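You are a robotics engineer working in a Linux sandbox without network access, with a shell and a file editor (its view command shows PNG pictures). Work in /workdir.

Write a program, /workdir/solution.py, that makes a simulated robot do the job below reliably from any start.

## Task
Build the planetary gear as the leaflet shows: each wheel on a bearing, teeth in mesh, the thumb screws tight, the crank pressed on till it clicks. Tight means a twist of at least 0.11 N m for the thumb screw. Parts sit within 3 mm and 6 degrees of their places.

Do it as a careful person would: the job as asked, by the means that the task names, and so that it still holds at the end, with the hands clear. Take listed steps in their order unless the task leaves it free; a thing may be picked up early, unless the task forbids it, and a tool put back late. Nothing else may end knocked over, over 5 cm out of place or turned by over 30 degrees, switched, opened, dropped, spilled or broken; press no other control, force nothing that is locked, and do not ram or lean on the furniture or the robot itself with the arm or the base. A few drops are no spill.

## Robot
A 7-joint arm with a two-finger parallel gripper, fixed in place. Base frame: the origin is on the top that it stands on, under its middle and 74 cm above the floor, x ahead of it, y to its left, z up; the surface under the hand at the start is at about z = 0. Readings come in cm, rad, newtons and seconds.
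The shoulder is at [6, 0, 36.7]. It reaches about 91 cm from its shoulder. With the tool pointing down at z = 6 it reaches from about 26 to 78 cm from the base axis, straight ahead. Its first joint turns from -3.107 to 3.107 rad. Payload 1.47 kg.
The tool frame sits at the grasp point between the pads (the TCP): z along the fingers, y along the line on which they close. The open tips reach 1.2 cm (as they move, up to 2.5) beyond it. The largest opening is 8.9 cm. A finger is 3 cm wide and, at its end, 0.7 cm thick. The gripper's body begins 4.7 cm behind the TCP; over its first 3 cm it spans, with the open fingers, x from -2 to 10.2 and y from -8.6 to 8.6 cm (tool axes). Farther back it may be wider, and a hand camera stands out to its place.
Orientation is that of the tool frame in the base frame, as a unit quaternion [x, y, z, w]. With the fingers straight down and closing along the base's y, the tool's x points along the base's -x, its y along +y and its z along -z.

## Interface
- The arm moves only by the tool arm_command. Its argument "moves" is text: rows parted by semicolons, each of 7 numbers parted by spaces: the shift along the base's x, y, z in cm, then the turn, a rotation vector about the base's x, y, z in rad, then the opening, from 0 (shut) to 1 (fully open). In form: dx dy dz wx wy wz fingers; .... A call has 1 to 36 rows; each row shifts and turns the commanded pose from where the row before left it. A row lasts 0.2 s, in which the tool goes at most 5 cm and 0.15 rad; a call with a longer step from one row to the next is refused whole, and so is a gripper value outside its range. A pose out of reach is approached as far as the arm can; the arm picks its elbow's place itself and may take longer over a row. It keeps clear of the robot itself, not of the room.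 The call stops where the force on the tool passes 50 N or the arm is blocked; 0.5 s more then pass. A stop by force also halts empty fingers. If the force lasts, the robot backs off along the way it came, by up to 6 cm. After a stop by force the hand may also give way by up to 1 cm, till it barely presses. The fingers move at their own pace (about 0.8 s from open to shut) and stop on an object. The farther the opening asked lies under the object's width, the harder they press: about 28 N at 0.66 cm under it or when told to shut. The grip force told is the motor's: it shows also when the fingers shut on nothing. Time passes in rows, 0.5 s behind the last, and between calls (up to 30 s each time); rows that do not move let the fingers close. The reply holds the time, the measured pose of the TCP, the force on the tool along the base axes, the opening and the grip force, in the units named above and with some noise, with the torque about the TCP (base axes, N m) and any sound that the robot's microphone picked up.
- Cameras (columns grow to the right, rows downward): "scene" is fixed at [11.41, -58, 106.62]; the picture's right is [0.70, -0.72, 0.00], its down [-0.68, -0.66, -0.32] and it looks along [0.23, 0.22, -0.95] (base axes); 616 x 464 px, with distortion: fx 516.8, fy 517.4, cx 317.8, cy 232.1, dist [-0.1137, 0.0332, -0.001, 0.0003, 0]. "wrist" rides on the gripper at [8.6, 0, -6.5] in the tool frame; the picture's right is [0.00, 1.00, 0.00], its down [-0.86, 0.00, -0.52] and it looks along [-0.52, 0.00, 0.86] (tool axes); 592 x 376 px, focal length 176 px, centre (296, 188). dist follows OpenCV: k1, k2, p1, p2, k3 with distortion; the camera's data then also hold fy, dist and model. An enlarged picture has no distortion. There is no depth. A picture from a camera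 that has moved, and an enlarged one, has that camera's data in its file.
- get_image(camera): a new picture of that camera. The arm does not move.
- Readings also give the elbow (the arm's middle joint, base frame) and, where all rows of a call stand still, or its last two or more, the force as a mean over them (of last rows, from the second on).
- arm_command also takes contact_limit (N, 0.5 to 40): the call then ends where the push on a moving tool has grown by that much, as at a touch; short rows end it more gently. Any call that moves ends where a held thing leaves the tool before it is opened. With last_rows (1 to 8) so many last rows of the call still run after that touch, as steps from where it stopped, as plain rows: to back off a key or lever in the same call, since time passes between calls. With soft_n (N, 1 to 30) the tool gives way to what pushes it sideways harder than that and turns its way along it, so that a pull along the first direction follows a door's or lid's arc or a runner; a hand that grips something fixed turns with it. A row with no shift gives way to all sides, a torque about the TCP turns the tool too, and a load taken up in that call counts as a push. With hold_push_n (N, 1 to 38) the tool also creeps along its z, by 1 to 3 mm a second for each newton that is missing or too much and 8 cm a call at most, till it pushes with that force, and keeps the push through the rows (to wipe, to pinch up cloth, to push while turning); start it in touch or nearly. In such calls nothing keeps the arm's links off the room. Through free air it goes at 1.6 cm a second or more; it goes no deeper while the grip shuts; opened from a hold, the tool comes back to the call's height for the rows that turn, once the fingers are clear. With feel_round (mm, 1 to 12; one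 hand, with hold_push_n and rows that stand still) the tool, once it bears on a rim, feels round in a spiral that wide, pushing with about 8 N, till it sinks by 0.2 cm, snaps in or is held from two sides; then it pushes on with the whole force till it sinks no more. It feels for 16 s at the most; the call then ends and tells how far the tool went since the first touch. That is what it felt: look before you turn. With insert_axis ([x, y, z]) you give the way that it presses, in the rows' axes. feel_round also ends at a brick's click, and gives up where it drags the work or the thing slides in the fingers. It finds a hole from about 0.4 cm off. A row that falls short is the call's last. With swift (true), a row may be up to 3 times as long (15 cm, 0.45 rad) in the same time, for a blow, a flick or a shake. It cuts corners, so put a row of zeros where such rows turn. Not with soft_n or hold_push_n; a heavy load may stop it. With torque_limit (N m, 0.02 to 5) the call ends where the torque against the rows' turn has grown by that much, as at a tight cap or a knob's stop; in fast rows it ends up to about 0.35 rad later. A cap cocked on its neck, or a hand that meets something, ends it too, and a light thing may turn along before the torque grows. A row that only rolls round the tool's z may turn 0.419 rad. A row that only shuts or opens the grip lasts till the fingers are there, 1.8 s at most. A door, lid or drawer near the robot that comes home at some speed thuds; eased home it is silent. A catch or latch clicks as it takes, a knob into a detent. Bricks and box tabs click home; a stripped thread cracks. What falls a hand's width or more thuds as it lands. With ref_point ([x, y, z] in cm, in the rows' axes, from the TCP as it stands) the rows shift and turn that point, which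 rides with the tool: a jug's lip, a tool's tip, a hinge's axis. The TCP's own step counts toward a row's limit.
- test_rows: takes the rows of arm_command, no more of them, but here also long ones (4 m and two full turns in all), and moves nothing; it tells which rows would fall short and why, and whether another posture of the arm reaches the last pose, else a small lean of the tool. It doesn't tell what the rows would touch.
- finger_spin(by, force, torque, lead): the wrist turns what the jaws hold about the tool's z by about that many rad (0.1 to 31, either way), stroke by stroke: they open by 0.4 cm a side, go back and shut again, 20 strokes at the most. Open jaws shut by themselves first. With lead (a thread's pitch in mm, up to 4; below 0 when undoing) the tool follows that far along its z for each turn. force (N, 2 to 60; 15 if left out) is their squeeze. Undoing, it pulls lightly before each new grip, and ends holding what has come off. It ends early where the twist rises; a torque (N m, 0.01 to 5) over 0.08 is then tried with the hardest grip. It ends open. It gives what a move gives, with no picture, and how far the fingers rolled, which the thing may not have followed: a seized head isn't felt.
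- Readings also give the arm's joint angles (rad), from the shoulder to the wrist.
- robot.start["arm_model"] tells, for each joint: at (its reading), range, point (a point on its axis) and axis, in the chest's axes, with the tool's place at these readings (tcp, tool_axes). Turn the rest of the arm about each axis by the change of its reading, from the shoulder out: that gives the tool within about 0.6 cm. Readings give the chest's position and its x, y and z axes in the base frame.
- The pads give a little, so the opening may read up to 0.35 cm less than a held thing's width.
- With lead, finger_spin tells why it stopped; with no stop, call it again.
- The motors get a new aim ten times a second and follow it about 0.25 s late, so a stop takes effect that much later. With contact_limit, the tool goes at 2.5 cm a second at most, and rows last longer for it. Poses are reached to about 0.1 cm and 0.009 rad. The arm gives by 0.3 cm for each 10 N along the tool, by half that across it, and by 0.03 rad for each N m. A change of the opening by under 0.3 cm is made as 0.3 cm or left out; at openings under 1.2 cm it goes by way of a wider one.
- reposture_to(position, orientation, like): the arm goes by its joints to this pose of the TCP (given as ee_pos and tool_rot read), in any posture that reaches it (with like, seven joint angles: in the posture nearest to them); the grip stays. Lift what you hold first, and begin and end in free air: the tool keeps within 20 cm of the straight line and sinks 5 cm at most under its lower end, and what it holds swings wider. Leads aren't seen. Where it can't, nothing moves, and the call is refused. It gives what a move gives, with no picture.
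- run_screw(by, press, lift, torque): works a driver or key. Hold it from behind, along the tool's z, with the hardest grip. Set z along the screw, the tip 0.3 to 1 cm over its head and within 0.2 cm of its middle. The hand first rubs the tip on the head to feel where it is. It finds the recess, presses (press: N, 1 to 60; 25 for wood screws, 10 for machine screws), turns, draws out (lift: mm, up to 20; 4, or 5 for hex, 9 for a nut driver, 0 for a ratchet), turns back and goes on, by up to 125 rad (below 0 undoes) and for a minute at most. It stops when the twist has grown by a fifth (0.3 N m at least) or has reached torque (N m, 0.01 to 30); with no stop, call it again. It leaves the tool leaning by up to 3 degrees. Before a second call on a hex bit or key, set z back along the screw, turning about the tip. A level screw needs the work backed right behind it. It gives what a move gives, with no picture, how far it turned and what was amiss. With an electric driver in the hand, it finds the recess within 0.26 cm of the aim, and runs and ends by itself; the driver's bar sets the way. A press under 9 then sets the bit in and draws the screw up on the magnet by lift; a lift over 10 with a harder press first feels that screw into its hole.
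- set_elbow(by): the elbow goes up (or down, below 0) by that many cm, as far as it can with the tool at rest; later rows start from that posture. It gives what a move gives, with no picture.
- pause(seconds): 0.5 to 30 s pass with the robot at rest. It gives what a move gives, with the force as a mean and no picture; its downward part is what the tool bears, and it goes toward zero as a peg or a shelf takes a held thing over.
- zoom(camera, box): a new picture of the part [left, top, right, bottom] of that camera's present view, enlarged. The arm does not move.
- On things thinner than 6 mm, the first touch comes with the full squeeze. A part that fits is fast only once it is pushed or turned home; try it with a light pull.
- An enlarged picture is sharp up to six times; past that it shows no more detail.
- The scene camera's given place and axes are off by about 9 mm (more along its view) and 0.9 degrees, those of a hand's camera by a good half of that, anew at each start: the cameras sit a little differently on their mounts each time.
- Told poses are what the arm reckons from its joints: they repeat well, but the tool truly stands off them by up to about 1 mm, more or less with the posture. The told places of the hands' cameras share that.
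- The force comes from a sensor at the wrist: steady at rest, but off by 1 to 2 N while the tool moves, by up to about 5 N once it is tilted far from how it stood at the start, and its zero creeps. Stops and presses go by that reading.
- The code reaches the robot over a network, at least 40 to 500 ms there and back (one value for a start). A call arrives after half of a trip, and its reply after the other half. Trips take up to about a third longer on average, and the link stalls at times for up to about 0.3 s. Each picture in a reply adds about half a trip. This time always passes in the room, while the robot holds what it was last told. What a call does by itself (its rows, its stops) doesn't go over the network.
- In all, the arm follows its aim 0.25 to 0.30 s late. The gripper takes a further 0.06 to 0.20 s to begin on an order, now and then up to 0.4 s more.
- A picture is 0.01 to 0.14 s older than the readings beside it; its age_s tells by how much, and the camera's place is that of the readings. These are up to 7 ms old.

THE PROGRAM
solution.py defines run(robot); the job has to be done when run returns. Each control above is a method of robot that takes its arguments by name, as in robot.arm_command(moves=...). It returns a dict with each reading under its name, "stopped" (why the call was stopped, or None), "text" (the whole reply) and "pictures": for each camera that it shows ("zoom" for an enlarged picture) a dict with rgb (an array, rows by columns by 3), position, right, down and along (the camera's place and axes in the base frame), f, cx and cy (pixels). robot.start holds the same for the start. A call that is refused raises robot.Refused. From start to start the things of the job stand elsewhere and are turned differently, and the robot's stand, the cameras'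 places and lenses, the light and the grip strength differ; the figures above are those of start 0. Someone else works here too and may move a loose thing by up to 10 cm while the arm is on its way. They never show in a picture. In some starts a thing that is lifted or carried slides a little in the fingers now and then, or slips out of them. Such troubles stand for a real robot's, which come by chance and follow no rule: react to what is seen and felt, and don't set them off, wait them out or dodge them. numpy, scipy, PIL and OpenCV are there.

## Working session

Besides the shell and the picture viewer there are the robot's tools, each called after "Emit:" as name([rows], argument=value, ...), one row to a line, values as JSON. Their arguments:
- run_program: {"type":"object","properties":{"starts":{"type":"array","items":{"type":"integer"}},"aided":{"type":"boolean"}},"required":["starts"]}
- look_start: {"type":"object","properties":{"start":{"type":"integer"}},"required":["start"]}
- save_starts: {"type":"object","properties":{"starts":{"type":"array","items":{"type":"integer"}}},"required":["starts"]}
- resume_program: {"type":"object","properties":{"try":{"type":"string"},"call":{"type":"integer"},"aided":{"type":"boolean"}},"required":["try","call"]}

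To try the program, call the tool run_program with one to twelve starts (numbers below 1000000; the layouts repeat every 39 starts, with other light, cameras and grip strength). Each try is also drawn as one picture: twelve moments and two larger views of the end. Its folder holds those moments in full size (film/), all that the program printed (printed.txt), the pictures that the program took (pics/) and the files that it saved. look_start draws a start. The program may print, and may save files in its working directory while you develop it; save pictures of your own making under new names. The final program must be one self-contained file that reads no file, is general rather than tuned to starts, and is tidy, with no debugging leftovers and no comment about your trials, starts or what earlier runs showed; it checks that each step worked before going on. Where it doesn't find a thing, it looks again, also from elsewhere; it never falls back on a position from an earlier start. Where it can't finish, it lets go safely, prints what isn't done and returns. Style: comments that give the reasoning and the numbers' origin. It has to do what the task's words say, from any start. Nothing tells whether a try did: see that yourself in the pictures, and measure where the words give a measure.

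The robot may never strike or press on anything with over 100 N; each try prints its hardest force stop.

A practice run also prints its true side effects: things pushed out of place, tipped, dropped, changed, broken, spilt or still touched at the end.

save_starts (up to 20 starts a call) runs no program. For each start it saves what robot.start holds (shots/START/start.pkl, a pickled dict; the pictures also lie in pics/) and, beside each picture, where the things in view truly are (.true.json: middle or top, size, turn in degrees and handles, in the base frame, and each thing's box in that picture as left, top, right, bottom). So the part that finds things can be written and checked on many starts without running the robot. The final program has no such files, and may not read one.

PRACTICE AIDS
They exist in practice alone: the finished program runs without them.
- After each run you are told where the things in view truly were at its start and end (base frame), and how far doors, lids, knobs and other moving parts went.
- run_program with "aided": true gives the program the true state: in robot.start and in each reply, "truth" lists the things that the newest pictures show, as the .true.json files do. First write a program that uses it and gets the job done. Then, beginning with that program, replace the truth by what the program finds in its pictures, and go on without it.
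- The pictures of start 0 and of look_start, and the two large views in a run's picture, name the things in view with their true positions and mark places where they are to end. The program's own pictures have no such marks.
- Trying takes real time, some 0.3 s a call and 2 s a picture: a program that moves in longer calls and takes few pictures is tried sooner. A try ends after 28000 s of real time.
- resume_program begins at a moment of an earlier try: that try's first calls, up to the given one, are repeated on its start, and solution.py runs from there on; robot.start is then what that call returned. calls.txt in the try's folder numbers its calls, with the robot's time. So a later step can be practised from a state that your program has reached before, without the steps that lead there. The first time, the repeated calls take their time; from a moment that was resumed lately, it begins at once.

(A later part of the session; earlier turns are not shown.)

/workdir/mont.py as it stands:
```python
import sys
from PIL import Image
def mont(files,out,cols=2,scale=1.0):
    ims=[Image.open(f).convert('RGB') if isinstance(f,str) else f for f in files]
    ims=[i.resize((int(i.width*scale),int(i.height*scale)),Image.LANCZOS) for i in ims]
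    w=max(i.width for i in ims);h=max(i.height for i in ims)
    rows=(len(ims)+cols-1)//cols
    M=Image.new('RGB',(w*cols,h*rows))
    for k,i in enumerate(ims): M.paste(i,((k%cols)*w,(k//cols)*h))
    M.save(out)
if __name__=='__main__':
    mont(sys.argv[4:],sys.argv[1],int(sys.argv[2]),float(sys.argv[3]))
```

Emit:
run_program(starts=[0,2,6,8,9,11,12,15,16,17,18,19], aided=true)

```text
start 0: the program ran to its end; ended at 2319 s after 1570 calls; force stops 0; side effects: none; picture: runs/021_start0/film.png
truly, at the start (base frame, cm): skate bearing middle [9.8, -19.9, 1.8], turned -45.0 degrees; skate bearing middle [13.6, -23.8, 1.8], turned -45.0 degrees; skate bearing middle [17.5, -27.7, 1.8], turned -45.0 degrees; skate bearing middle [21.4, -31.6, 1.8], turned -45.0 degrees; planet gear middle [2.0, -21.3, 1.1], turned -123.0 degrees; brass spacer middle [43.7, -59.0, 1.9], turned 160.0 degrees; planet gear middle [29.7, -35.9, 1.5], turned 113.0 degrees; brass spacer middle [53.1, -61.4, 1.1], turned -169.0 degrees; planet gear middle [53.8, -26.3, 1.5], turned 117.0 degrees; brass spacer middle [59.7, -54.2, 1.1], turned -57.0 degrees; sun gear middle [14.9, -34.3, 3.8], turned 48.0 degrees; ring gear middle [28.8, -12.2, 1.6], turned -45.0 degrees; carrier bridge middle [62.3, -40.8, 1.2], turned -114.0 degrees; thumb screw middle [33.0, -39.6, 1.7], turned 35.0 degrees; thumb screw middle [25.7, -40.4, 1.7], turned 138.0 degrees; thumb screw middle [51.4, -45.9, 1.7], turned 2.0 degrees
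truly, at the end (base frame, cm): planet gear middle [42.1, -26.3, 3.7], turned 44.0 degrees; planet gear middle [36.2, -28.1, 3.7], turned 106.0 degrees; planet gear middle [40.6, -32.4, 3.7], turned -106.0 degrees; sun gear middle [39.6, -28.9, 6.3], turned -148.0 degrees; ring gear middle [39.6, -29.0, 3.8], turned -59.0 degrees; carrier bridge middle [39.9, -29.8, 6.3], turned -164.0 degrees; thumb screw middle [36.1, -28.1, 7.3], turned 31.0 degrees; thumb screw middle [51.8, -38.3, 1.7], turned -60.0 degrees; thumb screw middle [42.1, -26.4, 7.3], turned 16.0 degrees; hand crank middle [38.3, -55.6, 1.7], turned -4.0 degrees; gear base middle [39.6, -29.0, 3.7], turned -44.0 degrees; gear kit board middle [37.3, -31.3, 1.0], turned -45.0 degrees; green bobbin middle [66.7, -55.0, 1.2], turned -11.0 degrees; yellow clevis middle [72.6, -49.0, 1.0], turned 6.0 degrees; gear leaflet middle [78.5, -23.5, 13.3], turned -47.0 degrees; blue handwheel middle [60.7, -61.0, 1.1], turned -28.0 degrees
0 ok 179; 1 ok 286; [2 bearing fell to [-4.8 -9.4  1.2]] bearing: test drop
2 ok 421; [3 bearing fell to [ 9.3 -4.2  1.2]] bearing: test drop
3 ok 585; [4 planet fell to [6.8 8.5 2.6]] planet: test drop
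4 ok 692; 5 ok 747; 6 ok 827; [7 sun fell to [ -2.5 -15.2   2.3]] sun: test drop
sun: the sun could not be stood up
sun: the way was cut short: stopped in row 4: the held thing left the tool; the commanded pose is now the measured one
7 ok 1388; 8 ok 1427; [9 spacer fell to [-4.1  9.2  1.5]] spacer: test drop
9 ok 1544; 10 ok 1615; 11 ok 1754; [12 carrier fell to [12.9  3.1  1.2]] carrier: test drop
carrier: the way was cut short: stopped in row 5: the held thing left the tool; the commanded pose is now the measured one
12 ok 1855; screw: the way was cut short: stopped in row 4: the held thing left the tool; the commanded pose is now the measured one
[13 screw fell to [  3.9 -12.5   1.7]] screw: test drop
13 ok 2039; 14 ok 2183; [15 screw fell to [ -1.9 -17.    1.7]] screw: test drop
END Timeout()

start 2: the program ran to its end; ended at 2303 s after 1446 calls; force stops 0; side effects: sg screw2 on the floor; picture: runs/021_start2/film.png
truly, at the start (base frame, cm): skate bearing middle [2.7, -27.0, 1.8], turned -45.0 degrees; skate bearing middle [6.6, -30.9, 1.8], turned -45.0 degrees; skate bearing middle [10.5, -34.8, 1.8], turned -45.0 degrees; skate bearing middle [14.4, -38.7, 1.8], turned -45.0 degrees; planet gear middle [8.1, -22.6, 1.5], turned -45.0 degrees; brass spacer middle [41.9, -30.8, 1.9], turned 50.0 degrees; planet gear middle [10.8, -44.5, 1.1], turned -11.0 degrees; brass spacer middle [55.0, -48.5, 1.9], turned 101.0 degrees; planet gear middle [16.7, -29.4, 1.5], turned 132.0 degrees; brass spacer middle [48.1, -65.6, 1.1], turned 151.0 degrees; sun gear middle [-4.6, -29.1, 3.7], turned -177.0 degrees; ring gear middle [21.8, -19.2, 1.6], turned -45.0 degrees; carrier bridge middle [51.0, -39.3, 1.2], turned 9.0 degrees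; thumb screw middle [44.8, -66.6, 1.7], turned 10.0 degrees; thumb screw middle [51.4, -61.5, 1.0], turned 40.0 degrees; thumb screw middle [44.7, -59.3, 1.7], turned 68.0 degrees
truly, at the end (base frame, cm): planet gear middle [29.3, -34.9, 3.7], turned 16.0 degrees; planet gear middle [35.3, -33.3, 3.7], turned 135.0 degrees; planet gear middle [33.7, -39.3, 3.7], turned 162.0 degrees; sun gear middle [32.7, -35.8, 6.3], turned -180.0 degrees; ring gear middle [32.7, -35.9, 3.8], turned -90.0 degrees; carrier bridge middle [33.4, -35.2, 6.3], turned -45.0 degrees; thumb screw middle [39.9, -29.8, 2.1], turned -19.0 degrees; thumb screw middle [35.3, -33.3, 7.3], turned -26.0 degrees; hand crank middle [24.0, -50.0, 1.9], turned -112.0 degrees; box leaflet middle [35.2, 1.6, 13.3], turned -54.0 degrees; gear base middle [32.8, -35.8, 3.7], turned -45.0 degrees; gear kit board middle [30.3, -38.3, 1.0], turned -45.0 degrees; gear leaflet middle [70.8, -31.2, 13.3], turned -47.0 degrees
0 ok 132; [1 bearing fell to [ -8.  -10.5   1.3]] bearing: test drop
1 ok 295; [2 bearing fell to [-4.9 -6.5  3.2]] bearing: test drop
2 ok 408; 3 ok 548; [4 planet fell to [-6.4  3.9  3.7]] planet: test drop
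4 ok 645; 5 ok 730; 6 ok 776; [7 sun fell to [-14.   -9.2   4.2]] sun: test drop
7 ok 898; 8 ok 942; 9 ok 980; 10 ok 1054; [11 spacer fell to [  2.4 -11.5   1.6]] spacer: test drop
11 ok 1227; [12 carrier fell to [11.4  6.7  1.3]] carrier: test drop
12 ok 1283; [13 screw fell to [0.8 9.3 2.2]] screw: test drop
13 ok 1460; [14 screw fell to [0.8 9.3 2.2]] screw: test drop
14 FAILED no screw is to be found 2016
END Timeout()

start 6: the program ran to its end; ended at 2060 s after 1226 calls; force stops 0; side effects: none; picture: runs/021_start6/film.png
truly, at the start (base frame, cm): skate bearing middle [21.0, -17.2, 1.8], turned 0.0 degrees; skate bearing middle [26.5, -17.2, 1.8], turned 0.0 degrees; skate bearing middle [32.0, -17.2, 1.8], turned 0.0 degrees; skate bearing middle [37.5, -17.2, 1.8], turned 0.0 degrees; planet gear middle [31.4, -9.3, 1.5], turned -120.0 degrees; brass spacer middle [66.2, -11.3, 1.9], turned -174.0 degrees; planet gear middle [42.4, -15.7, 1.5], turned -104.0 degrees; brass spacer middle [36.7, -21.3, 1.9], turned 158.0 degrees; planet gear middle [59.7, -23.0, 1.3], turned -115.0 degrees; brass spacer middle [64.0, 12.7, 0.6], turned 180.0 degrees; sun gear middle [78.1, -15.4, 4.1], turned -66.0 degrees; ring gear middle [29.0, 1.8, 1.6], turned 0.0 degrees; carrier bridge middle [67.0, 2.2, 1.2], turned 0.0 degrees; thumb screw middle [59.9, 7.6, 1.7], turned -126.0 degrees; thumb screw middle [67.6, -18.9, 1.7], turned -178.0 degrees; thumb screw middle [73.8, 8.2, 1.7], turned -153.0 degrees
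truly, at the end (base frame, cm): skate bearing middle [51.4, -3.8, 3.4], turned -55.0 degrees; planet gear middle [51.4, -3.7, 3.7], turned -86.0 degrees; brass spacer middle [48.2, 1.6, 4.8], turned -122.0 degrees; planet gear middle [48.2, 1.6, 3.7], turned 4.0 degrees; planet gear middle [45.2, -3.9, 3.7], turned 31.0 degrees; brass spacer middle [39.9, -1.6, 1.9], turned 94.0 degrees; sun gear middle [48.3, -2.0, 6.3], turned -76.0 degrees; ring gear middle [48.2, -2.0, 3.8], turned -33.0 degrees; carrier bridge middle [48.3, -1.1, 6.2], turned 1.0 degrees; thumb screw middle [51.4, -3.8, 7.3], turned -132.0 degrees; thumb screw middle [45.2, -3.9, 7.3], turned 170.0 degrees; thumb screw middle [48.2, 1.6, 7.3], turned 30.0 degrees; hand crank middle [50.7, -2.0, 10.4], turned 1.0 degrees; gear base middle [48.3, -2.0, 3.7], turned 1.0 degrees; gear kit board middle [48.5, -5.7, 1.0], turned 0.0 degrees; gear leaflet middle [72.7, 30.0, 13.3], turned -7.0 degrees
0 ok 178; [1 bearing fell to [-10.1  -6.9   1.3]] bearing: test drop
1 ok 382; [2 bearing fell to [-6.6 -4.8  3.2]] bearing: test drop
2 ok 509; 3 ok 596; 4 ok 654; [5 planet fell to [  7.8 -16.5   2.5]] planet: test drop
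5 ok 756; 6 ok 814; 7 ok 906; [8 ring fell to [-10.6  -0.2   3.5]] ring: test drop
8 ok 1049; 9 ok 1120; [10 spacer fell to [-8.5  0.6  2. ]] spacer: test drop
10 ok 1297; spacer: the fingers cannot get at the spacer
spacer: the fingers cannot get at the spacer
spacer: the fingers cannot get at the spacer
spacer: the fingers cannot get at the spacer
spacer: the fingers cannot get at the spacer
11 FAILED gave up 1422
12 ok 1468; screw: the way was cut short: stopped in row 4: the held thing left the tool; the commanded pose is now the measured one
13 ok 1628; [14 screw fell to [ -5.5 -10.6   1.6]] screw: test drop
14 ok 1727; 15 ok 1833; [16 crank fell to None] crank: test drop
16 ok 2058;

start 8: the program ran to its end; ended at 2325 s after 1218 calls; force stops 0; side effects: none; picture: runs/021_start8/film.png
truly, at the start (base frame, cm): skate bearing middle [16.0, -17.2, 1.8], turned 0.0 degrees; skate bearing middle [21.5, -17.2, 1.8], turned 0.0 degrees; skate bearing middle [27.0, -17.2, 1.8], turned 0.0 degrees; skate bearing middle [32.5, -17.2, 1.8], turned 0.0 degrees; planet gear middle [43.7, -23.2, 1.2], turned -21.0 degrees; brass spacer middle [69.6, 7.8, 1.9], turned -56.0 degrees; planet gear middle [26.5, -10.9, 1.5], turned -100.0 degrees; brass spacer middle [58.0, -12.9, 1.9], turned -147.0 degrees; planet gear middle [38.6, -15.3, 1.5], turned 67.0 degrees; brass spacer middle [65.1, -5.5, 1.9], turned 92.0 degrees; sun gear middle [29.6, -23.9, 3.7], turned 140.0 degrees; ring gear middle [24.0, 1.8, 1.6], turned 0.0 degrees; carrier bridge middle [72.2, -10.3, 1.2], turned 98.0 degrees; thumb screw middle [47.4, 9.8, 1.7], turned -73.0 degrees; thumb screw middle [63.8, -22.3, 1.0], turned -165.0 degrees; thumb screw middle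 [57.2, -17.4, 1.7], turned -177.0 degrees
truly, at the end (base frame, cm): skate bearing middle [46.6, -3.9, 3.4], turned 156.0 degrees; planet gear middle [43.4, 1.5, 3.7], turned -100.0 degrees; planet gear middle [40.3, -3.9, 3.7], turned -71.0 degrees; planet gear middle [40.7, 0.0, 4.5], turned 95.0 degrees; brass spacer middle [43.3, 12.3, 0.7], turned -1.0 degrees; sun gear middle [43.4, -2.2, 6.3], turned 53.0 degrees; ring gear middle [43.4, -2.0, 3.8], turned -37.0 degrees; carrier bridge middle [43.5, -1.2, 6.2], turned 0.0 degrees; thumb screw middle [37.2, -2.3, 5.9], turned -95.0 degrees; thumb screw middle [58.3, -0.2, 1.7], turned -31.0 degrees; thumb screw middle [43.4, 1.4, 7.3], turned 18.0 degrees; hand crank middle [68.5, 3.0, 1.9], turned -137.0 degrees; gear base middle [43.4, -2.1, 3.7], turned 0.0 degrees; gear leaflet middle [65.2, 23.9, 13.3], turned 2.0 degrees; gear kit board middle [43.5, -5.7, 1.0], turned 0.0 degrees; green bobbin middle [81.0, -1.7, 1.2], turned 34.0 degrees
0 ok 230; [1 bearing fell to [-3.9  9.7  1.3]] bearing: test drop
1 ok 402; [2 bearing fell to [-2.8  1.3  3.2]] bearing: test drop
2 ok 587; 3 ok 721; 4 ok 779; 5 ok 883; [6 planet fell to [-3.   1.9  4.7]] planet: test drop
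6 FAILED no planet is to be found 1198
[7 sun fell to [ 0.2 -8.5  3.5]] sun: test drop
7 ok 1412; 8 ok 1499; [9 spacer fell to [-0.1 14.4  0.8]] spacer: test drop
9 ok 1612; 10 ok 1664; spacer: the fingers cannot get at the spacer
spacer: the fingers cannot get at the spacer
spacer: the fingers cannot get at the spacer
spacer: the fingers cannot get at the spacer
spacer: the fingers cannot get at the spacer
11 FAILED gave up 1855
12 ok 1909; 13 ok 1961; [14 screw fell to [-6.2 -0.2  6. ]] screw: test drop
END Timeout()

start 9: the program ran to its end; ended at 2302 s after 1308 calls; force stops 0; side effects: sg bearing2 on the floor; picture: runs/021_start9/film.png
truly, at the start (base frame, cm): skate bearing middle [21.0, -22.2, 1.8], turned 0.0 degrees; skate bearing middle [26.5, -22.2, 1.8], turned 0.0 degrees; skate bearing middle [32.0, -22.2, 1.8], turned 0.0 degrees; skate bearing middle [37.5, -22.2, 1.8], turned 0.0 degrees; planet gear middle [21.7, -15.2, 1.5], turned 0.0 degrees; brass spacer middle [59.0, -10.6, 1.9], turned 137.0 degrees; planet gear middle [48.9, 4.6, 1.5], turned -127.0 degrees; brass spacer middle [42.9, -27.1, 1.9], turned 47.0 degrees; planet gear middle [31.2, -14.7, 1.5], turned 13.0 degrees; brass spacer middle [78.8, -25.0, 1.9], turned -25.0 degrees; sun gear middle [53.4, -23.1, 4.1], turned -141.0 degrees; ring gear middle [29.0, -3.2, 1.6], turned 0.0 degrees; carrier bridge middle [73.1, -1.2, 1.2], turned -153.0 degrees; thumb screw middle [72.7, -24.4, 1.7], turned 84.0 degrees; thumb screw middle [80.6, -14.2, 0.9], turned -92.0 degrees; thumb screw middle [67.6, -16.1, 1.7], turned 140.0 degrees
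truly, at the end (base frame, cm): skate bearing middle [48.5, -7.2, 3.4], turned 25.0 degrees; planet gear middle [51.6, -9.0, 3.4], turned 61.0 degrees; brass spacer middle [59.0, -10.6, 1.9], turned 137.0 degrees; planet gear middle [48.5, -3.6, 3.7], turned 30.0 degrees; brass spacer middle [42.9, -27.1, 1.9], turned 47.0 degrees; planet gear middle [45.4, -9.0, 3.7], turned 58.0 degrees; brass spacer middle [78.8, -25.0, 1.9], turned -25.0 degrees; sun gear middle [31.4, 10.7, 1.5], turned 48.0 degrees; ring gear middle [29.5, -9.3, 1.6], turned -1.0 degrees; carrier bridge middle [73.1, -1.2, 1.2], turned -153.0 degrees; thumb screw middle [72.7, -24.4, 1.7], turned 84.0 degrees; thumb screw middle [80.6, -14.2, 0.9], turned -92.0 degrees; thumb screw middle [67.6, -16.1, 1.7], turned 140.0 degrees; hand crank middle [64.7, -26.8, 1.5], turned 69.0 degrees; box leaflet middle [28.1, 28.9, 13.3], turned -1.0 degrees
0 ok 145; [1 bearing fell to [-7.1 -3.7  3.2]] bearing: test drop
1 ok 301; 2 ok 369; [3 bearing fell to [ 128.3 -159.6  -72.8]] bearing: test drop
3 FAILED no bearing is to be found 1569
[4 planet fell to [8.4 3.1 3. ]] planet: test drop
4 ok 1698; 5 ok 1754; 6 ok 1844; [7 sun fell to [-17.   17.8   1.6]] sun: test drop
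sun: the fingers cannot get at the sun
sun: the fingers cannot get at the sun
END Timeout()

start 11: the program ran to its end; ended at 2320 s after 1401 calls; force stops 0; side effects: none; picture: runs/021_start11/film.png
truly, at the start (base frame, cm): skate bearing middle [16.0, -17.2, 1.8], turned 0.0 degrees; skate bearing middle [21.5, -17.2, 1.8], turned 0.0 degrees; skate bearing middle [27.0, -17.2, 1.8], turned 0.0 degrees; skate bearing middle [32.5, -17.2, 1.8], turned 0.0 degrees; planet gear middle [25.7, -22.5, 1.4], turned 104.0 degrees; brass spacer middle [72.4, -17.5, 1.9], turned -179.0 degrees; planet gear middle [23.9, -10.2, 1.5], turned 20.0 degrees; brass spacer middle [52.5, 8.9, 1.9], turned 110.0 degrees; planet gear middle [31.1, -10.2, 1.5], turned 40.0 degrees; brass spacer middle [43.4, -21.3, 1.9], turned -156.0 degrees; sun gear middle [66.6, 0.6, 4.1], turned -159.0 degrees; ring gear middle [24.0, 1.8, 1.6], turned 0.0 degrees; carrier bridge middle [40.1, 11.6, 1.0], turned -75.0 degrees; thumb screw middle [69.5, -11.9, 1.7], turned -108.0 degrees; thumb screw middle [60.8, 1.8, 1.7], turned 116.0 degrees; thumb screw middle [64.3, -23.0, 0.9], turned 28.0 degrees
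truly, at the end (base frame, cm): skate bearing middle [46.2, -2.9, 3.4], turned -172.0 degrees; planet gear middle [42.8, 2.3, 3.7], turned 121.0 degrees; brass spacer middle [46.2, -2.9, 4.8], turned -165.0 degrees; planet gear middle [39.9, -3.2, 3.7], turned 154.0 degrees; planet gear middle [37.7, 1.2, 3.7], turned 62.0 degrees; brass spacer middle [39.9, -3.2, 4.8], turned -63.0 degrees; sun gear middle [42.9, -1.3, 6.3], turned -74.0 degrees; ring gear middle [42.5, -1.3, 4.6], turned -38.0 degrees; carrier bridge middle [42.9, -0.3, 6.3], turned 3.0 degrees; thumb screw middle [58.5, 3.8, 1.7], turned 2.0 degrees; thumb screw middle [40.0, 1.4, 4.8], turned 137.0 degrees; thumb screw middle [64.3, -23.0, 0.9], turned 28.0 degrees; hand crank middle [55.9, -7.4, 1.9], turned 65.0 degrees; gear base middle [43.0, -1.3, 3.7], turned 3.0 degrees; gear kit board middle [43.4, -5.7, 1.0], turned 0.0 degrees; gear leaflet middle [70.7, 26.4, 13.3], turned -3.0 degrees
[0 bearing fell to [-11.  -15.2   1.8]] bearing: test drop
0 ok 258; bearing: the bearing did not find its seat
1 ok 537; 2 ok 604; [3 bearing fell to [ -2.4 -10.2   1.2]] bearing: test drop
3 ok 776; 4 ok 837; [5 planet fell to [-3.9  3.   3.6]] planet: test drop
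5 ok 1013; 6 FAILED no planet is to be found 1252
7 ok 1318; [8 ring fell to [-11.5  -1.1   3.3]] ring: test drop
ring: the ring has not stayed in its place
ring: the ring has not stayed in its place
ring: the ring has not stayed in its place
ring: the ring has not stayed in its place
8 FAILED gave up 1764
spacer: the spacer stopped 1.0 cm above its place
9 ok 1921; [10 spacer fell to [  0.1 -10.2   1.9]] spacer: test drop
10 ok 2036; 11 ok 2098; 12 ok 2142; [13 screw fell to [-3.5  2.   4.7]] screw: test drop
END Timeout()

start 12: the program ran to its end; ended at 2303 s after 1252 calls; force stops 0; side effects: none; picture: runs/021_start12/film.png
truly, at the start (base frame, cm): skate bearing middle [27.2, 21.0, 1.8], turned 90.0 degrees; skate bearing middle [27.2, 26.5, 1.8], turned 90.0 degrees; skate bearing middle [27.2, 32.0, 1.8], turned 90.0 degrees; skate bearing middle [27.2, 37.5, 1.8], turned 90.0 degrees; planet gear middle [33.1, 16.0, 0.7], turned -103.0 degrees; brass spacer middle [22.6, 68.1, 1.9], turned -116.0 degrees; planet gear middle [25.3, 60.5, 1.7], turned 144.0 degrees; brass spacer middle [32.0, 46.7, 1.9], turned -32.0 degrees; planet gear middle [25.3, 44.6, 1.5], turned -148.0 degrees; brass spacer middle [26.6, 78.3, 1.9], turned -178.0 degrees; sun gear middle [31.0, 71.7, 4.1], turned 78.0 degrees; ring gear middle [8.2, 29.0, 1.6], turned 90.0 degrees; carrier bridge middle [10.5, 71.7, 1.2], turned -29.0 degrees; thumb screw middle [18.1, 35.7, 1.7], turned 44.0 degrees; thumb screw middle [22.7, 53.6, 1.7], turned -1.0 degrees; thumb screw middle [1.7, 53.8, 1.7], turned 113.0 degrees
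truly, at the end (base frame, cm): planet gear middle [8.6, 48.5, 3.7], turned 121.0 degrees; planet gear middle [13.9, 51.6, 3.7], turned 89.0 degrees; brass spacer middle [14.0, 51.6, 4.8], turned -134.0 degrees; planet gear middle [14.0, 45.4, 3.7], turned -118.0 degrees; brass spacer middle [14.0, 45.4, 4.8], turned -79.0 degrees; sun gear middle [11.4, 60.4, 3.3], turned 50.0 degrees; ring gear middle [12.2, 48.5, 3.8], turned 86.0 degrees; carrier bridge middle [12.6, 49.3, 6.3], turned -30.0 degrees; thumb screw middle [18.1, 35.7, 1.7], turned 44.0 degrees; thumb screw middle [22.7, 53.6, 1.7], turned -1.0 degrees; thumb screw middle [1.7, 53.8, 1.7], turned 113.0 degrees; hand crank middle [10.1, 60.3, 1.9], turned 5.0 degrees; gear base middle [12.2, 48.5, 3.7], turned 90.0 degrees; gear kit board middle [15.7, 48.5, 1.0], turned 90.0 degrees
bearing: the way was cut short: stopped in row 16: the held thing left the tool; the commanded pose is now the measured one
0 ok 223; [1 bearing fell to [2.5 2.8 3.2]] bearing: test drop
1 ok 368; 2 ok 460; bearing: the bearing is no longer where it was
bearing: the bearing is no longer where it was
bearing: the bearing is no longer where it was
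[3 bearing fell to [12.9 -4.3  1.3]] bearing: test drop
3 ok 754; 4 ok 825; 5 ok 877; [6 planet fell to [4.6 1.1 3.7]] planet: test drop
6 ok 996; [7 sun fell to [12.   0.8  3.4]] sun: test drop
sun: the sun could not be stood up
sun: the sun is no longer where it was
sun: the sun is no longer where it was
sun: the sun is no longer where it was
7 FAILED gave up 1786
ring: the way was cut short: stopped in row 1: the held thing left the tool; the commanded pose is now the measured one
8 ok 1912; [9 spacer fell to [-0.6 -9.2  1.6]] spacer: test drop
9 ok 2007; 10 ok 2099; 11 ok 2194; [12 carrier fell to [19.   4.9  1.3]] carrier: test drop
12 ok 2296; END Timeout()

start 15: the program ran to its end; ended at 2317 s after 1422 calls; force stops 0; side effects: none; picture: runs/021_start15/film.png
truly, at the start (base frame, cm): skate bearing middle [2.7, -27.0, 1.8], turned -45.0 degrees; skate bearing middle [6.6, -30.9, 1.8], turned -45.0 degrees; skate bearing middle [10.5, -34.8, 1.8], turned -45.0 degrees; skate bearing middle [14.3, -38.7, 1.8], turned -45.0 degrees; planet gear middle [5.8, -39.5, 1.2], turned 33.0 degrees; brass spacer middle [44.2, -62.3, 1.9], turned -91.0 degrees; planet gear middle [19.3, -44.3, 1.5], turned 162.0 degrees; brass spacer middle [30.0, -60.0, 1.9], turned -62.0 degrees; planet gear middle [18.0, -31.2, 1.5], turned 120.0 degrees; brass spacer middle [47.7, -36.5, 1.9], turned 32.0 degrees; sun gear middle [24.0, -59.0, 3.6], turned -134.0 degrees; ring gear middle [21.8, -19.2, 1.6], turned -45.0 degrees; carrier bridge middle [52.6, -42.0, 1.2], turned -105.0 degrees; thumb screw middle [33.8, -20.8, 1.7], turned 93.0 degrees; thumb screw middle [34.9, -68.6, 0.9], turned -89.0 degrees; thumb screw middle [55.3, -50.6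, 1.7], turned 173.0 degrees
truly, at the end (base frame, cm): planet gear middle [35.1, -33.2, 3.7], turned 162.0 degrees; brass spacer middle [33.4, -39.1, 4.8], turned 151.0 degrees; brass spacer middle [35.1, -33.2, 4.8], turned -90.0 degrees; planet gear middle [33.3, -39.2, 4.4], turned -46.0 degrees; sun gear middle [32.5, -35.6, 6.3], turned 119.0 degrees; ring gear middle [32.5, -35.7, 3.8], turned -52.0 degrees; carrier bridge middle [26.5, -51.5, 1.2], turned 150.0 degrees; thumb screw middle [33.7, -20.8, 1.7], turned 93.0 degrees; thumb screw middle [34.9, -68.6, 0.9], turned -89.0 degrees; thumb screw middle [55.3, -50.6, 1.7], turned 173.0 degrees; hand crank middle [48.2, -50.5, 1.9], turned 153.0 degrees; gear kit board middle [30.2, -38.3, 1.0], turned -45.0 degrees; gear base middle [32.5, -35.6, 3.7], turned -46.0 degrees; red sprocket middle [47.6, -74.0, 1.1], turned -45.0 degrees; blue handwheel middle [53.6, -68.0, 1.1], turned -28.0 degrees; green bobbin middle [59.6, -62.0, 1.2], turned -11.0 degrees
0 ok 171; 1 ok 251; [2 bearing fell to [-9.3 -1.4  1.3]] bearing: test drop
2 ok 388; [3 bearing fell to [-5.8 -6.2  3.2]] bearing: test drop
3 ok 520; 4 ok 587; 5 ok 645; planet: the planet is no longer where it was
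[6 planet fell to [13.1  3.8  1.6]] planet: test drop
planet: the planet was 0.7 cm off its height when pressed
planet: the planet was 0.7 cm off its height when pressed
planet: the planet was 0.7 cm off its height when pressed
6 FAILED gave up 1165
[7 sun fell to [  4.4 -13.1   2.4]] sun: test drop
sun: the crank is no longer where it was
7 ok 1524; 8 ok 1570; 9 ok 1611; [10 spacer fell to [-8.6 -5.1  2. ]] spacer: test drop
10 ok 1734; spacer: the spacer stopped 0.6 cm above its place
spacer: the spacer stopped 0.6 cm above its place
spacer: the way was cut short: stopped in row 5: the held thing left the tool; the commanded pose is now the measured one
spacer: the spacer stopped 0.4 cm above its place
spacer: the spacer stopped 0.4 cm above its place
11 FAILED gave up 2216
gave up
[12 carrier fell to [9.5 3.6 2.4]] carrier: test drop
END Timeout()

start 16: the program ran to its end; ended at 605 s after 418 calls; force stops 0; side effects: none; picture: runs/021_start16/film.png
truly, at the start (base frame, cm): skate bearing middle [21.0, -12.2, 1.8], turned 0.0 degrees; skate bearing middle [26.5, -12.2, 1.8], turned 0.0 degrees; skate bearing middle [32.0, -12.2, 1.8], turned 0.0 degrees; skate bearing middle [37.5, -12.2, 1.8], turned 0.0 degrees; planet gear middle [21.7, -5.2, 1.5], turned 0.0 degrees; brass spacer middle [67.5, -12.6, 1.9], turned -47.0 degrees; planet gear middle [38.3, -18.3, 1.2], turned 145.0 degrees; brass spacer middle [55.0, -15.7, 1.9], turned 93.0 degrees; planet gear middle [64.4, -18.6, 1.2], turned 103.0 degrees; brass spacer middle [47.8, -18.6, 1.1], turned 98.0 degrees; sun gear middle [49.9, 15.3, 4.1], turned -109.0 degrees; ring gear middle [29.0, 6.8, 1.6], turned 0.0 degrees; carrier bridge middle [62.5, 14.0, 1.2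], turned -20.0 degrees; thumb screw middle [64.6, 3.9, 1.7], turned 121.0 degrees; thumb screw middle [49.7, -7.5, 1.7], turned 157.0 degrees; thumb screw middle [71.5, -6.8, 1.7], turned 34.0 degrees
truly, at the end (base frame, cm): skate bearing middle [48.5, 2.8, 3.4], turned 30.0 degrees; skate bearing middle [45.4, 1.0, 3.4], turned 114.0 degrees; skate bearing middle [48.5, 6.4, 3.4], turned 72.0 degrees; skate bearing middle [57.0, 2.8, 1.8], turned 90.0 degrees; planet gear middle [21.7, -5.2, 1.5], turned 0.0 degrees; brass spacer middle [67.5, -12.6, 1.9], turned -47.0 degrees; planet gear middle [38.3, -18.4, 1.2], turned 145.0 degrees; brass spacer middle [55.0, -15.7, 1.9], turned 93.0 degrees; planet gear middle [64.4, -18.6, 1.2], turned 103.0 degrees; brass spacer middle [47.8, -18.6, 1.1], turned 98.0 degrees; sun gear middle [49.9, 15.3, 4.1], turned -109.0 degrees; ring gear middle [29.0, 6.8, 1.6], turned 0.0 degrees; carrier bridge middle [62.5, 14.0, 1.2], turned -20.0 degrees; thumb screw middle [63.0, 5.6, 1.7], turned 133.0 degrees; thumb screw middle [49.6, -7.5, 1.7], turned 170.0 degrees; thumb screw middle [71.5, -6.6, 1.7], turned 66.0 degrees
 no free way for the hand
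bearing: no free way for the hand
bearing: no free way for the hand
3 FAILED gave up 538
planet: no free way for the hand
planet: no free way for the hand
planet: no free way for the hand
planet: no free way for the hand
planet: no free way for the hand
4 FAILED gave up 542
planet: no free way for the hand
planet: no free way for the hand
planet: no free way for the hand
planet: no free way for the hand
planet: no free way for the hand
5 FAILED gave up 547
planet: no free way for the hand
planet: no free way for the hand
planet: no free way for the hand
planet: no free way for the hand
planet: no free way for the hand
6 FAILED gave up 552
sun: no free way for the hand
sun: no free way for the hand
sun: no free way for the hand
sun: no free way for the hand
sun: no free way for the hand
7 FAILED gave up 557
ring: no free way for the hand
ring: no free way for the hand
ring: no free way for the hand
ring: no free way for the hand
ring: no free way for the hand
8 FAILED gave up 562
spacer: no free way for the hand
spacer: no free way for the hand
spacer: no free way for the hand
spacer: no free way for the hand
spacer: no free way for the hand
9 FAILED gave up 567
spacer: no free way for the hand
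spacer: no free way for the hand
spacer: no free way for the hand
spacer: no free way for the hand
spacer: no free way for the hand
10 FAILED gave up 572
spacer: no free way for the hand
spacer: no free way for the hand
spacer: no free way for the hand
spacer: no free way for the hand
spacer: no free way for the hand
11 FAILED gave up 577
carrier: no free way for the hand
carrier: no free way for the hand
carrier: no free way for the hand
carrier: no free way for the hand
carrier: no free way for the hand
12 FAILED gave up 583
screw: no free way for the hand
screw: no free way for the hand
screw: no free way for the hand
screw: no free way for the hand
screw: no free way for the hand
13 FAILED gave up 588
screw: no free way for the hand
screw: no free way for the hand
screw: no free way for the hand
screw: no free way for the hand
screw: no free way for the hand
14 FAILED gave up 593
screw: no free way for the hand
screw: no free way for the hand
screw: no free way for the hand
screw: no free way for the hand
screw: no free way for the hand
15 FAILED gave up 598
crank: no free way for the hand
crank: no free way for the hand
crank: no free way for the hand
crank: no free way for the hand
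crank: no free way for the hand
16 FAILED gave up 603

start 17: the program ran to its end; ended at 2316 s after 1713 calls; force stops 2, the hardest at 50 N; side effects: none; picture: runs/021_start17/film.png
truly, at the start (base frame, cm): skate bearing middle [2.7, -27.0, 1.8], turned -45.0 degrees; skate bearing middle [6.6, -30.9, 1.8], turned -45.0 degrees; skate bearing middle [10.5, -34.8, 1.8], turned -45.0 degrees; skate bearing middle [14.3, -38.7, 1.8], turned -45.0 degrees; planet gear middle [18.0, -31.1, 1.5], turned 26.0 degrees; brass spacer middle [16.1, -49.3, 0.6], turned -46.0 degrees; planet gear middle [39.1, -22.4, 1.2], turned 113.0 degrees; brass spacer middle [42.7, -42.6, 1.9], turned 105.0 degrees; planet gear middle [47.1, -31.1, 1.4], turned 150.0 degrees; brass spacer middle [51.3, -58.4, 1.9], turned 102.0 degrees; sun gear middle [18.1, -42.7, 4.1], turned -161.0 degrees; ring gear middle [21.8, -19.2, 1.6], turned -45.0 degrees; carrier bridge middle [53.3, -38.1, 1.2], turned 144.0 degrees; thumb screw middle [46.6, -52.5, 1.7], turned 146.0 degrees; thumb screw middle [33.4, -50.9, 1.7], turned 107.0 degrees; thumb screw middle [54.3, -53.3, 1.7], turned 40.0 degrees
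truly, at the end (base frame, cm): skate bearing middle [32.8, -36.0, 3.4], turned -11.0 degrees; skate bearing middle [29.3, -35.0, 3.4], turned 15.0 degrees; skate bearing middle [32.4, -40.7, 3.1], turned 112.0 degrees; planet gear middle [29.3, -35.0, 3.7], turned 15.0 degrees; brass spacer middle [16.1, -49.3, 0.6], turned -46.0 degrees; planet gear middle [33.7, -39.4, 3.9], turned 163.0 degrees; brass spacer middle [43.3, -46.6, 1.9], turned 126.0 degrees; planet gear middle [35.4, -33.5, 3.7], turned -134.0 degrees; brass spacer middle [51.4, -58.5, 1.9], turned 102.0 degrees; sun gear middle [18.1, -32.9, 2.3], turned 118.0 degrees; ring gear middle [21.8, -19.3, 1.6], turned -45.0 degrees; carrier bridge middle [53.5, -38.0, 1.2], turned 143.0 degrees; thumb screw middle [46.5, -52.8, 1.5], turned -148.0 degrees; thumb screw middle [54.7, -46.4, 1.7], turned 92.0 degrees; thumb screw middle [54.3, -53.3, 1.7], turned 40.0 degrees; hand crank middle [24.1, -51.1, 1.9], turned -174.0 degrees
0 ok 135; 1 ok 223; [2 bearing fell to [-2.9 -7.3  3.2]] bearing: test drop
2 ok 324; [3 bearing fell to [ 2.9 -3.8  3.2]] bearing: test drop
bearing: the fingers cannot get at the bearing
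bearing: the fingers cannot get at the bearing
bearing: the fingers cannot get at the bearing
bearing: the fingers cannot get at the bearing
3 FAILED gave up 986
[4 planet fell to [-6.8 -2.6  3.7]] planet: test drop
4 ok 1100; 5 ok 1139; planet: the planet was 0.4 cm off its height when pressed
planet: the planet was 0.3 cm off its height when pressed
planet: the planet was 0.3 cm off its height when pressed
6 ok 1606; [7 sun fell to [18.8  0.7  2.4]] sun: test drop
sun: the sun could not be stood up
sun: the sun could not be stood up
END Timeout()

start 18: the program ran to its end; ended at 2302 s after 1666 calls; force stops 1, the hardest at 70 N; side effects: none; picture: runs/021_start18/film.png
truly, at the start (base frame, cm): skate bearing middle [2.7, -27.0, 1.8], turned -45.0 degrees; skate bearing middle [6.6, -30.9, 1.8], turned -45.0 degrees; skate bearing middle [10.5, -34.8, 1.8], turned -45.0 degrees; skate bearing middle [14.3, -38.7, 1.8], turned -45.0 degrees; planet gear middle [12.8, -25.5, 1.5], turned -92.0 degrees; brass spacer middle [41.6, -27.2, 1.9], turned -44.0 degrees; planet gear middle [38.7, -22.0, 1.2], turned -28.0 degrees; brass spacer middle [38.0, -68.5, 1.9], turned -151.0 degrees; planet gear middle [24.9, -58.7, 1.1], turned -166.0 degrees; brass spacer middle [47.0, -52.4, 1.9], turned -14.0 degrees; sun gear middle [22.9, -47.4, 4.1], turned 48.0 degrees; ring gear middle [21.8, -19.2, 1.6], turned -45.0 degrees; carrier bridge middle [54.7, -49.9, 1.2], turned -51.0 degrees; thumb screw middle [47.7, -65.9, 0.9], turned -73.0 degrees; thumb screw middle [36.9, -65.0, 1.7], turned 63.0 degrees; thumb screw middle [36.4, -52.8, 1.7], turned 135.0 degrees
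truly, at the end (base frame, cm): skate bearing middle [29.3, -34.9, 3.6], turned -51.0 degrees; skate bearing middle [30.8, -36.9, 3.1], turned 83.0 degrees; planet gear middle [32.8, -35.8, 3.9], turned -128.0 degrees; brass spacer middle [41.6, -27.2, 1.9], turned -44.0 degrees; planet gear middle [34.0, -39.4, 3.4], turned 125.0 degrees; brass spacer middle [38.0, -68.5, 1.9], turned -151.0 degrees; planet gear middle [35.3, -33.3, 3.7], turned -65.0 degrees; brass spacer middle [47.0, -52.4, 1.9], turned -14.0 degrees; sun gear middle [33.1, -35.7, 7.9], turned 11.0 degrees; ring gear middle [27.4, -26.4, 2.9], turned -44.0 degrees; carrier bridge middle [54.7, -49.9, 1.2], turned -51.0 degrees; thumb screw middle [47.8, -66.1, 0.9], turned -56.0 degrees; thumb screw middle [36.9, -65.0, 1.7], turned 63.0 degrees; thumb screw middle [36.4, -52.9, 1.7], turned 135.0 degrees; hand crank middle [44.5, -44.8, 1.9], turned 10.0 degrees; yellow clevis middle [65.6, -56.0, 1.0], turned 6.0 degrees
0 ok 123; [1 bearing fell to [ 4.6 -4.9  3.4]] bearing: test drop
1 ok 239; [2 bearing fell to [-1.5 -1.6  3.3]] bearing: test drop
2 ok 475; bearing: the fingers cannot get at the bearing
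bearing: the fingers cannot get at the bearing
bearing: the fingers cannot get at the bearing
bearing: the fingers cannot get at the bearing
bearing: the bearing is no longer where it was
3 FAILED gave up 1129
4 ok 1180; planet: the planet was 0.4 cm off its height when pressed
planet: the planet was 0.4 cm off its height when pressed
planet: the planet was 0.4 cm off its height when pressed
planet: the planet was 0.4 cm off its height when pressed
planet: the planet was 0.3 cm off its height when pressed
5 FAILED gave up 1725
[6 planet fell to [ 0.  -0.1  4.6]] planet: test drop
6 ok 1878; sun: the sun stopped 1.7 cm above its place
sun: the sun stopped 1.7 cm above its place
sun: the sun stopped 1.7 cm above its place
sun: the sun stopped 1.7 cm above its place
sun: the sun stopped 1.7 cm above its place
7 FAILED gave up 2174
gave up
[8 ring fell to [-10.4   3.    3. ]] ring: test drop
END Timeout()

start 19: the program ran to its end; ended at 2303 s after 1447 calls; force stops 0; side effects: none; picture: runs/021_start19/film.png
truly, at the start (base frame, cm): skate bearing middle [9.8, -19.9, 1.8], turned -45.0 degrees; skate bearing middle [13.6, -23.8, 1.8], turned -45.0 degrees; skate bearing middle [17.5, -27.7, 1.8], turned -45.0 degrees; skate bearing middle [21.4, -31.6, 1.8], turned -45.0 degrees; planet gear middle [19.0, -20.2, 1.5], turned -167.0 degrees; brass spacer middle [50.3, -18.4, 0.6], turned -46.0 degrees; planet gear middle [14.9, -33.7, 1.2], turned -85.0 degrees; brass spacer middle [33.9, -38.1, 1.9], turned 19.0 degrees; planet gear middle [24.2, -25.5, 1.5], turned -39.0 degrees; brass spacer middle [63.1, -47.2, 1.9], turned -39.0 degrees; sun gear middle [39.6, -52.8, 4.1], turned -151.0 degrees; ring gear middle [28.8, -12.2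, 1.6], turned -45.0 degrees; carrier bridge middle [55.4, -41.7, 1.2], turned 11.0 degrees; thumb screw middle [53.5, -57.4, 1.7], turned 168.0 degrees; thumb screw middle [59.2, -52.1, 1.7], turned 67.0 degrees; thumb screw middle [40.0, -43.3, 1.7], turned 69.0 degrees
truly, at the end (base frame, cm): skate bearing middle [43.4, -31.8, 3.1], turned -12.0 degrees; skate bearing middle [36.2, -28.0, 3.4], turned 1.0 degrees; planet gear middle [46.3, -35.3, 2.5], turned -139.0 degrees; brass spacer middle [50.3, -18.4, 0.6], turned -46.0 degrees; planet gear middle [42.2, -26.3, 3.7], turned 47.0 degrees; brass spacer middle [42.3, -26.3, 4.8], turned 68.0 degrees; planet gear middle [36.2, -28.0, 3.7], turned -17.0 degrees; brass spacer middle [43.1, -29.5, 3.4], turned 33.0 degrees; sun gear middle [39.7, -28.9, 6.3], turned -29.0 degrees; ring gear middle [39.8, -28.7, 4.0], turned -78.0 degrees; carrier bridge middle [40.0, -29.8, 6.0], turned -164.0 degrees; thumb screw middle [42.2, -26.3, 7.3], turned -25.0 degrees; thumb screw middle [36.2, -28.0, 7.3], turned -69.0 degrees; thumb screw middle [43.3, -31.1, 4.3], turned 134.0 degrees; hand crank middle [35.9, -48.0, 1.9], turned 57.0 degrees; gear base middle [39.7, -28.9, 3.7], turned -44.0 degrees
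0 ok 137; [1 bearing fell to [4.7 0.  3.2]] bearing: test drop
1 ok 307; 2 ok 421; bearing: the fingers cannot get at the bearing
bearing: the fingers cannot get at the bearing
bearing: the fingers cannot get at the bearing
bearing: the fingers cannot get at the bearing
bearing: the fingers cannot get at the bearing
3 FAILED gave up 514
4 ok 572; 5 ok 617; [6 planet fell to [ 8.8 -0.1  2.7]] planet: test drop
planet: a pose is out of reach
planet: a pose is out of reach
planet: a pose is out of reach
planet: a pose is out of reach
6 FAILED gave up 773
[7 sun fell to [ 1.2 -4.   6.2]] sun: test drop
sun: the sun is no longer where it was
7 ok 912; 8 ok 968; [9 spacer fell to [2.8 1.8 3.5]] spacer: test drop
9 ok 1092; spacer: the fingers cannot get at the spacer
spacer: the fingers cannot get at the spacer
spacer: the fingers cannot get at the spacer
spacer: the fingers cannot get at the spacer
spacer: the fingers cannot get at the spacer
10 FAILED gave up 1298
spacer: the fingers cannot get at the spacer
spacer: the fingers cannot get at the spacer
spacer: the fingers cannot get at the spacer
spacer: the fingers cannot get at the spacer
spacer: the fingers cannot get at the spacer
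11 FAILED gave up 1465
carrier: the carrier has not stayed in its place
carrier: the carrier has not stayed in its place
carrier: the carrier has not stayed in its place
carrier: the carrier has not stayed in its place
carrier: the carrier has not stayed in its place
12 FAILED gave up 1760
[13 screw fell to [4.  0.9 4.4]] screw: test drop
13 ok 1909; [14 screw fell to [4.  0.9 4.4]] screw: test drop
14 ok 2072; END Timeout()
```

```bash
cd /workdir && grep -c . /tmp/dry/out.txt; grep -v " t [0-9]* calls" /tmp/dry/out.txt | cut -c1-220 | head -20; cp /dev/null /tmp/x; python3 mont.py v/a.png 4 0.55 runs/021_start{17/drop3,18/drop2,19/drop1,8/drop6,11/drop5,15/drop6,19/drop6,6/drop10,8/drop9,2/drop13,8/drop14,11/drop13,0/drop7,12/drop7,9/drop7,19/drop9}.jpg
```

```text
84
   COLLISION screw15 -0.14 [-0.629  6.849 10.356] 2.49972 ['place', 'fetch', 'move_part', 'pick', 'grip', 'rows']
ring: the fingers cannot get at the ring
   TROUBLE the fingers cannot get at the ring
   FAILED 168 ring8 stop [(array([-19.5,   4. ,   1.6]), 18)]
```

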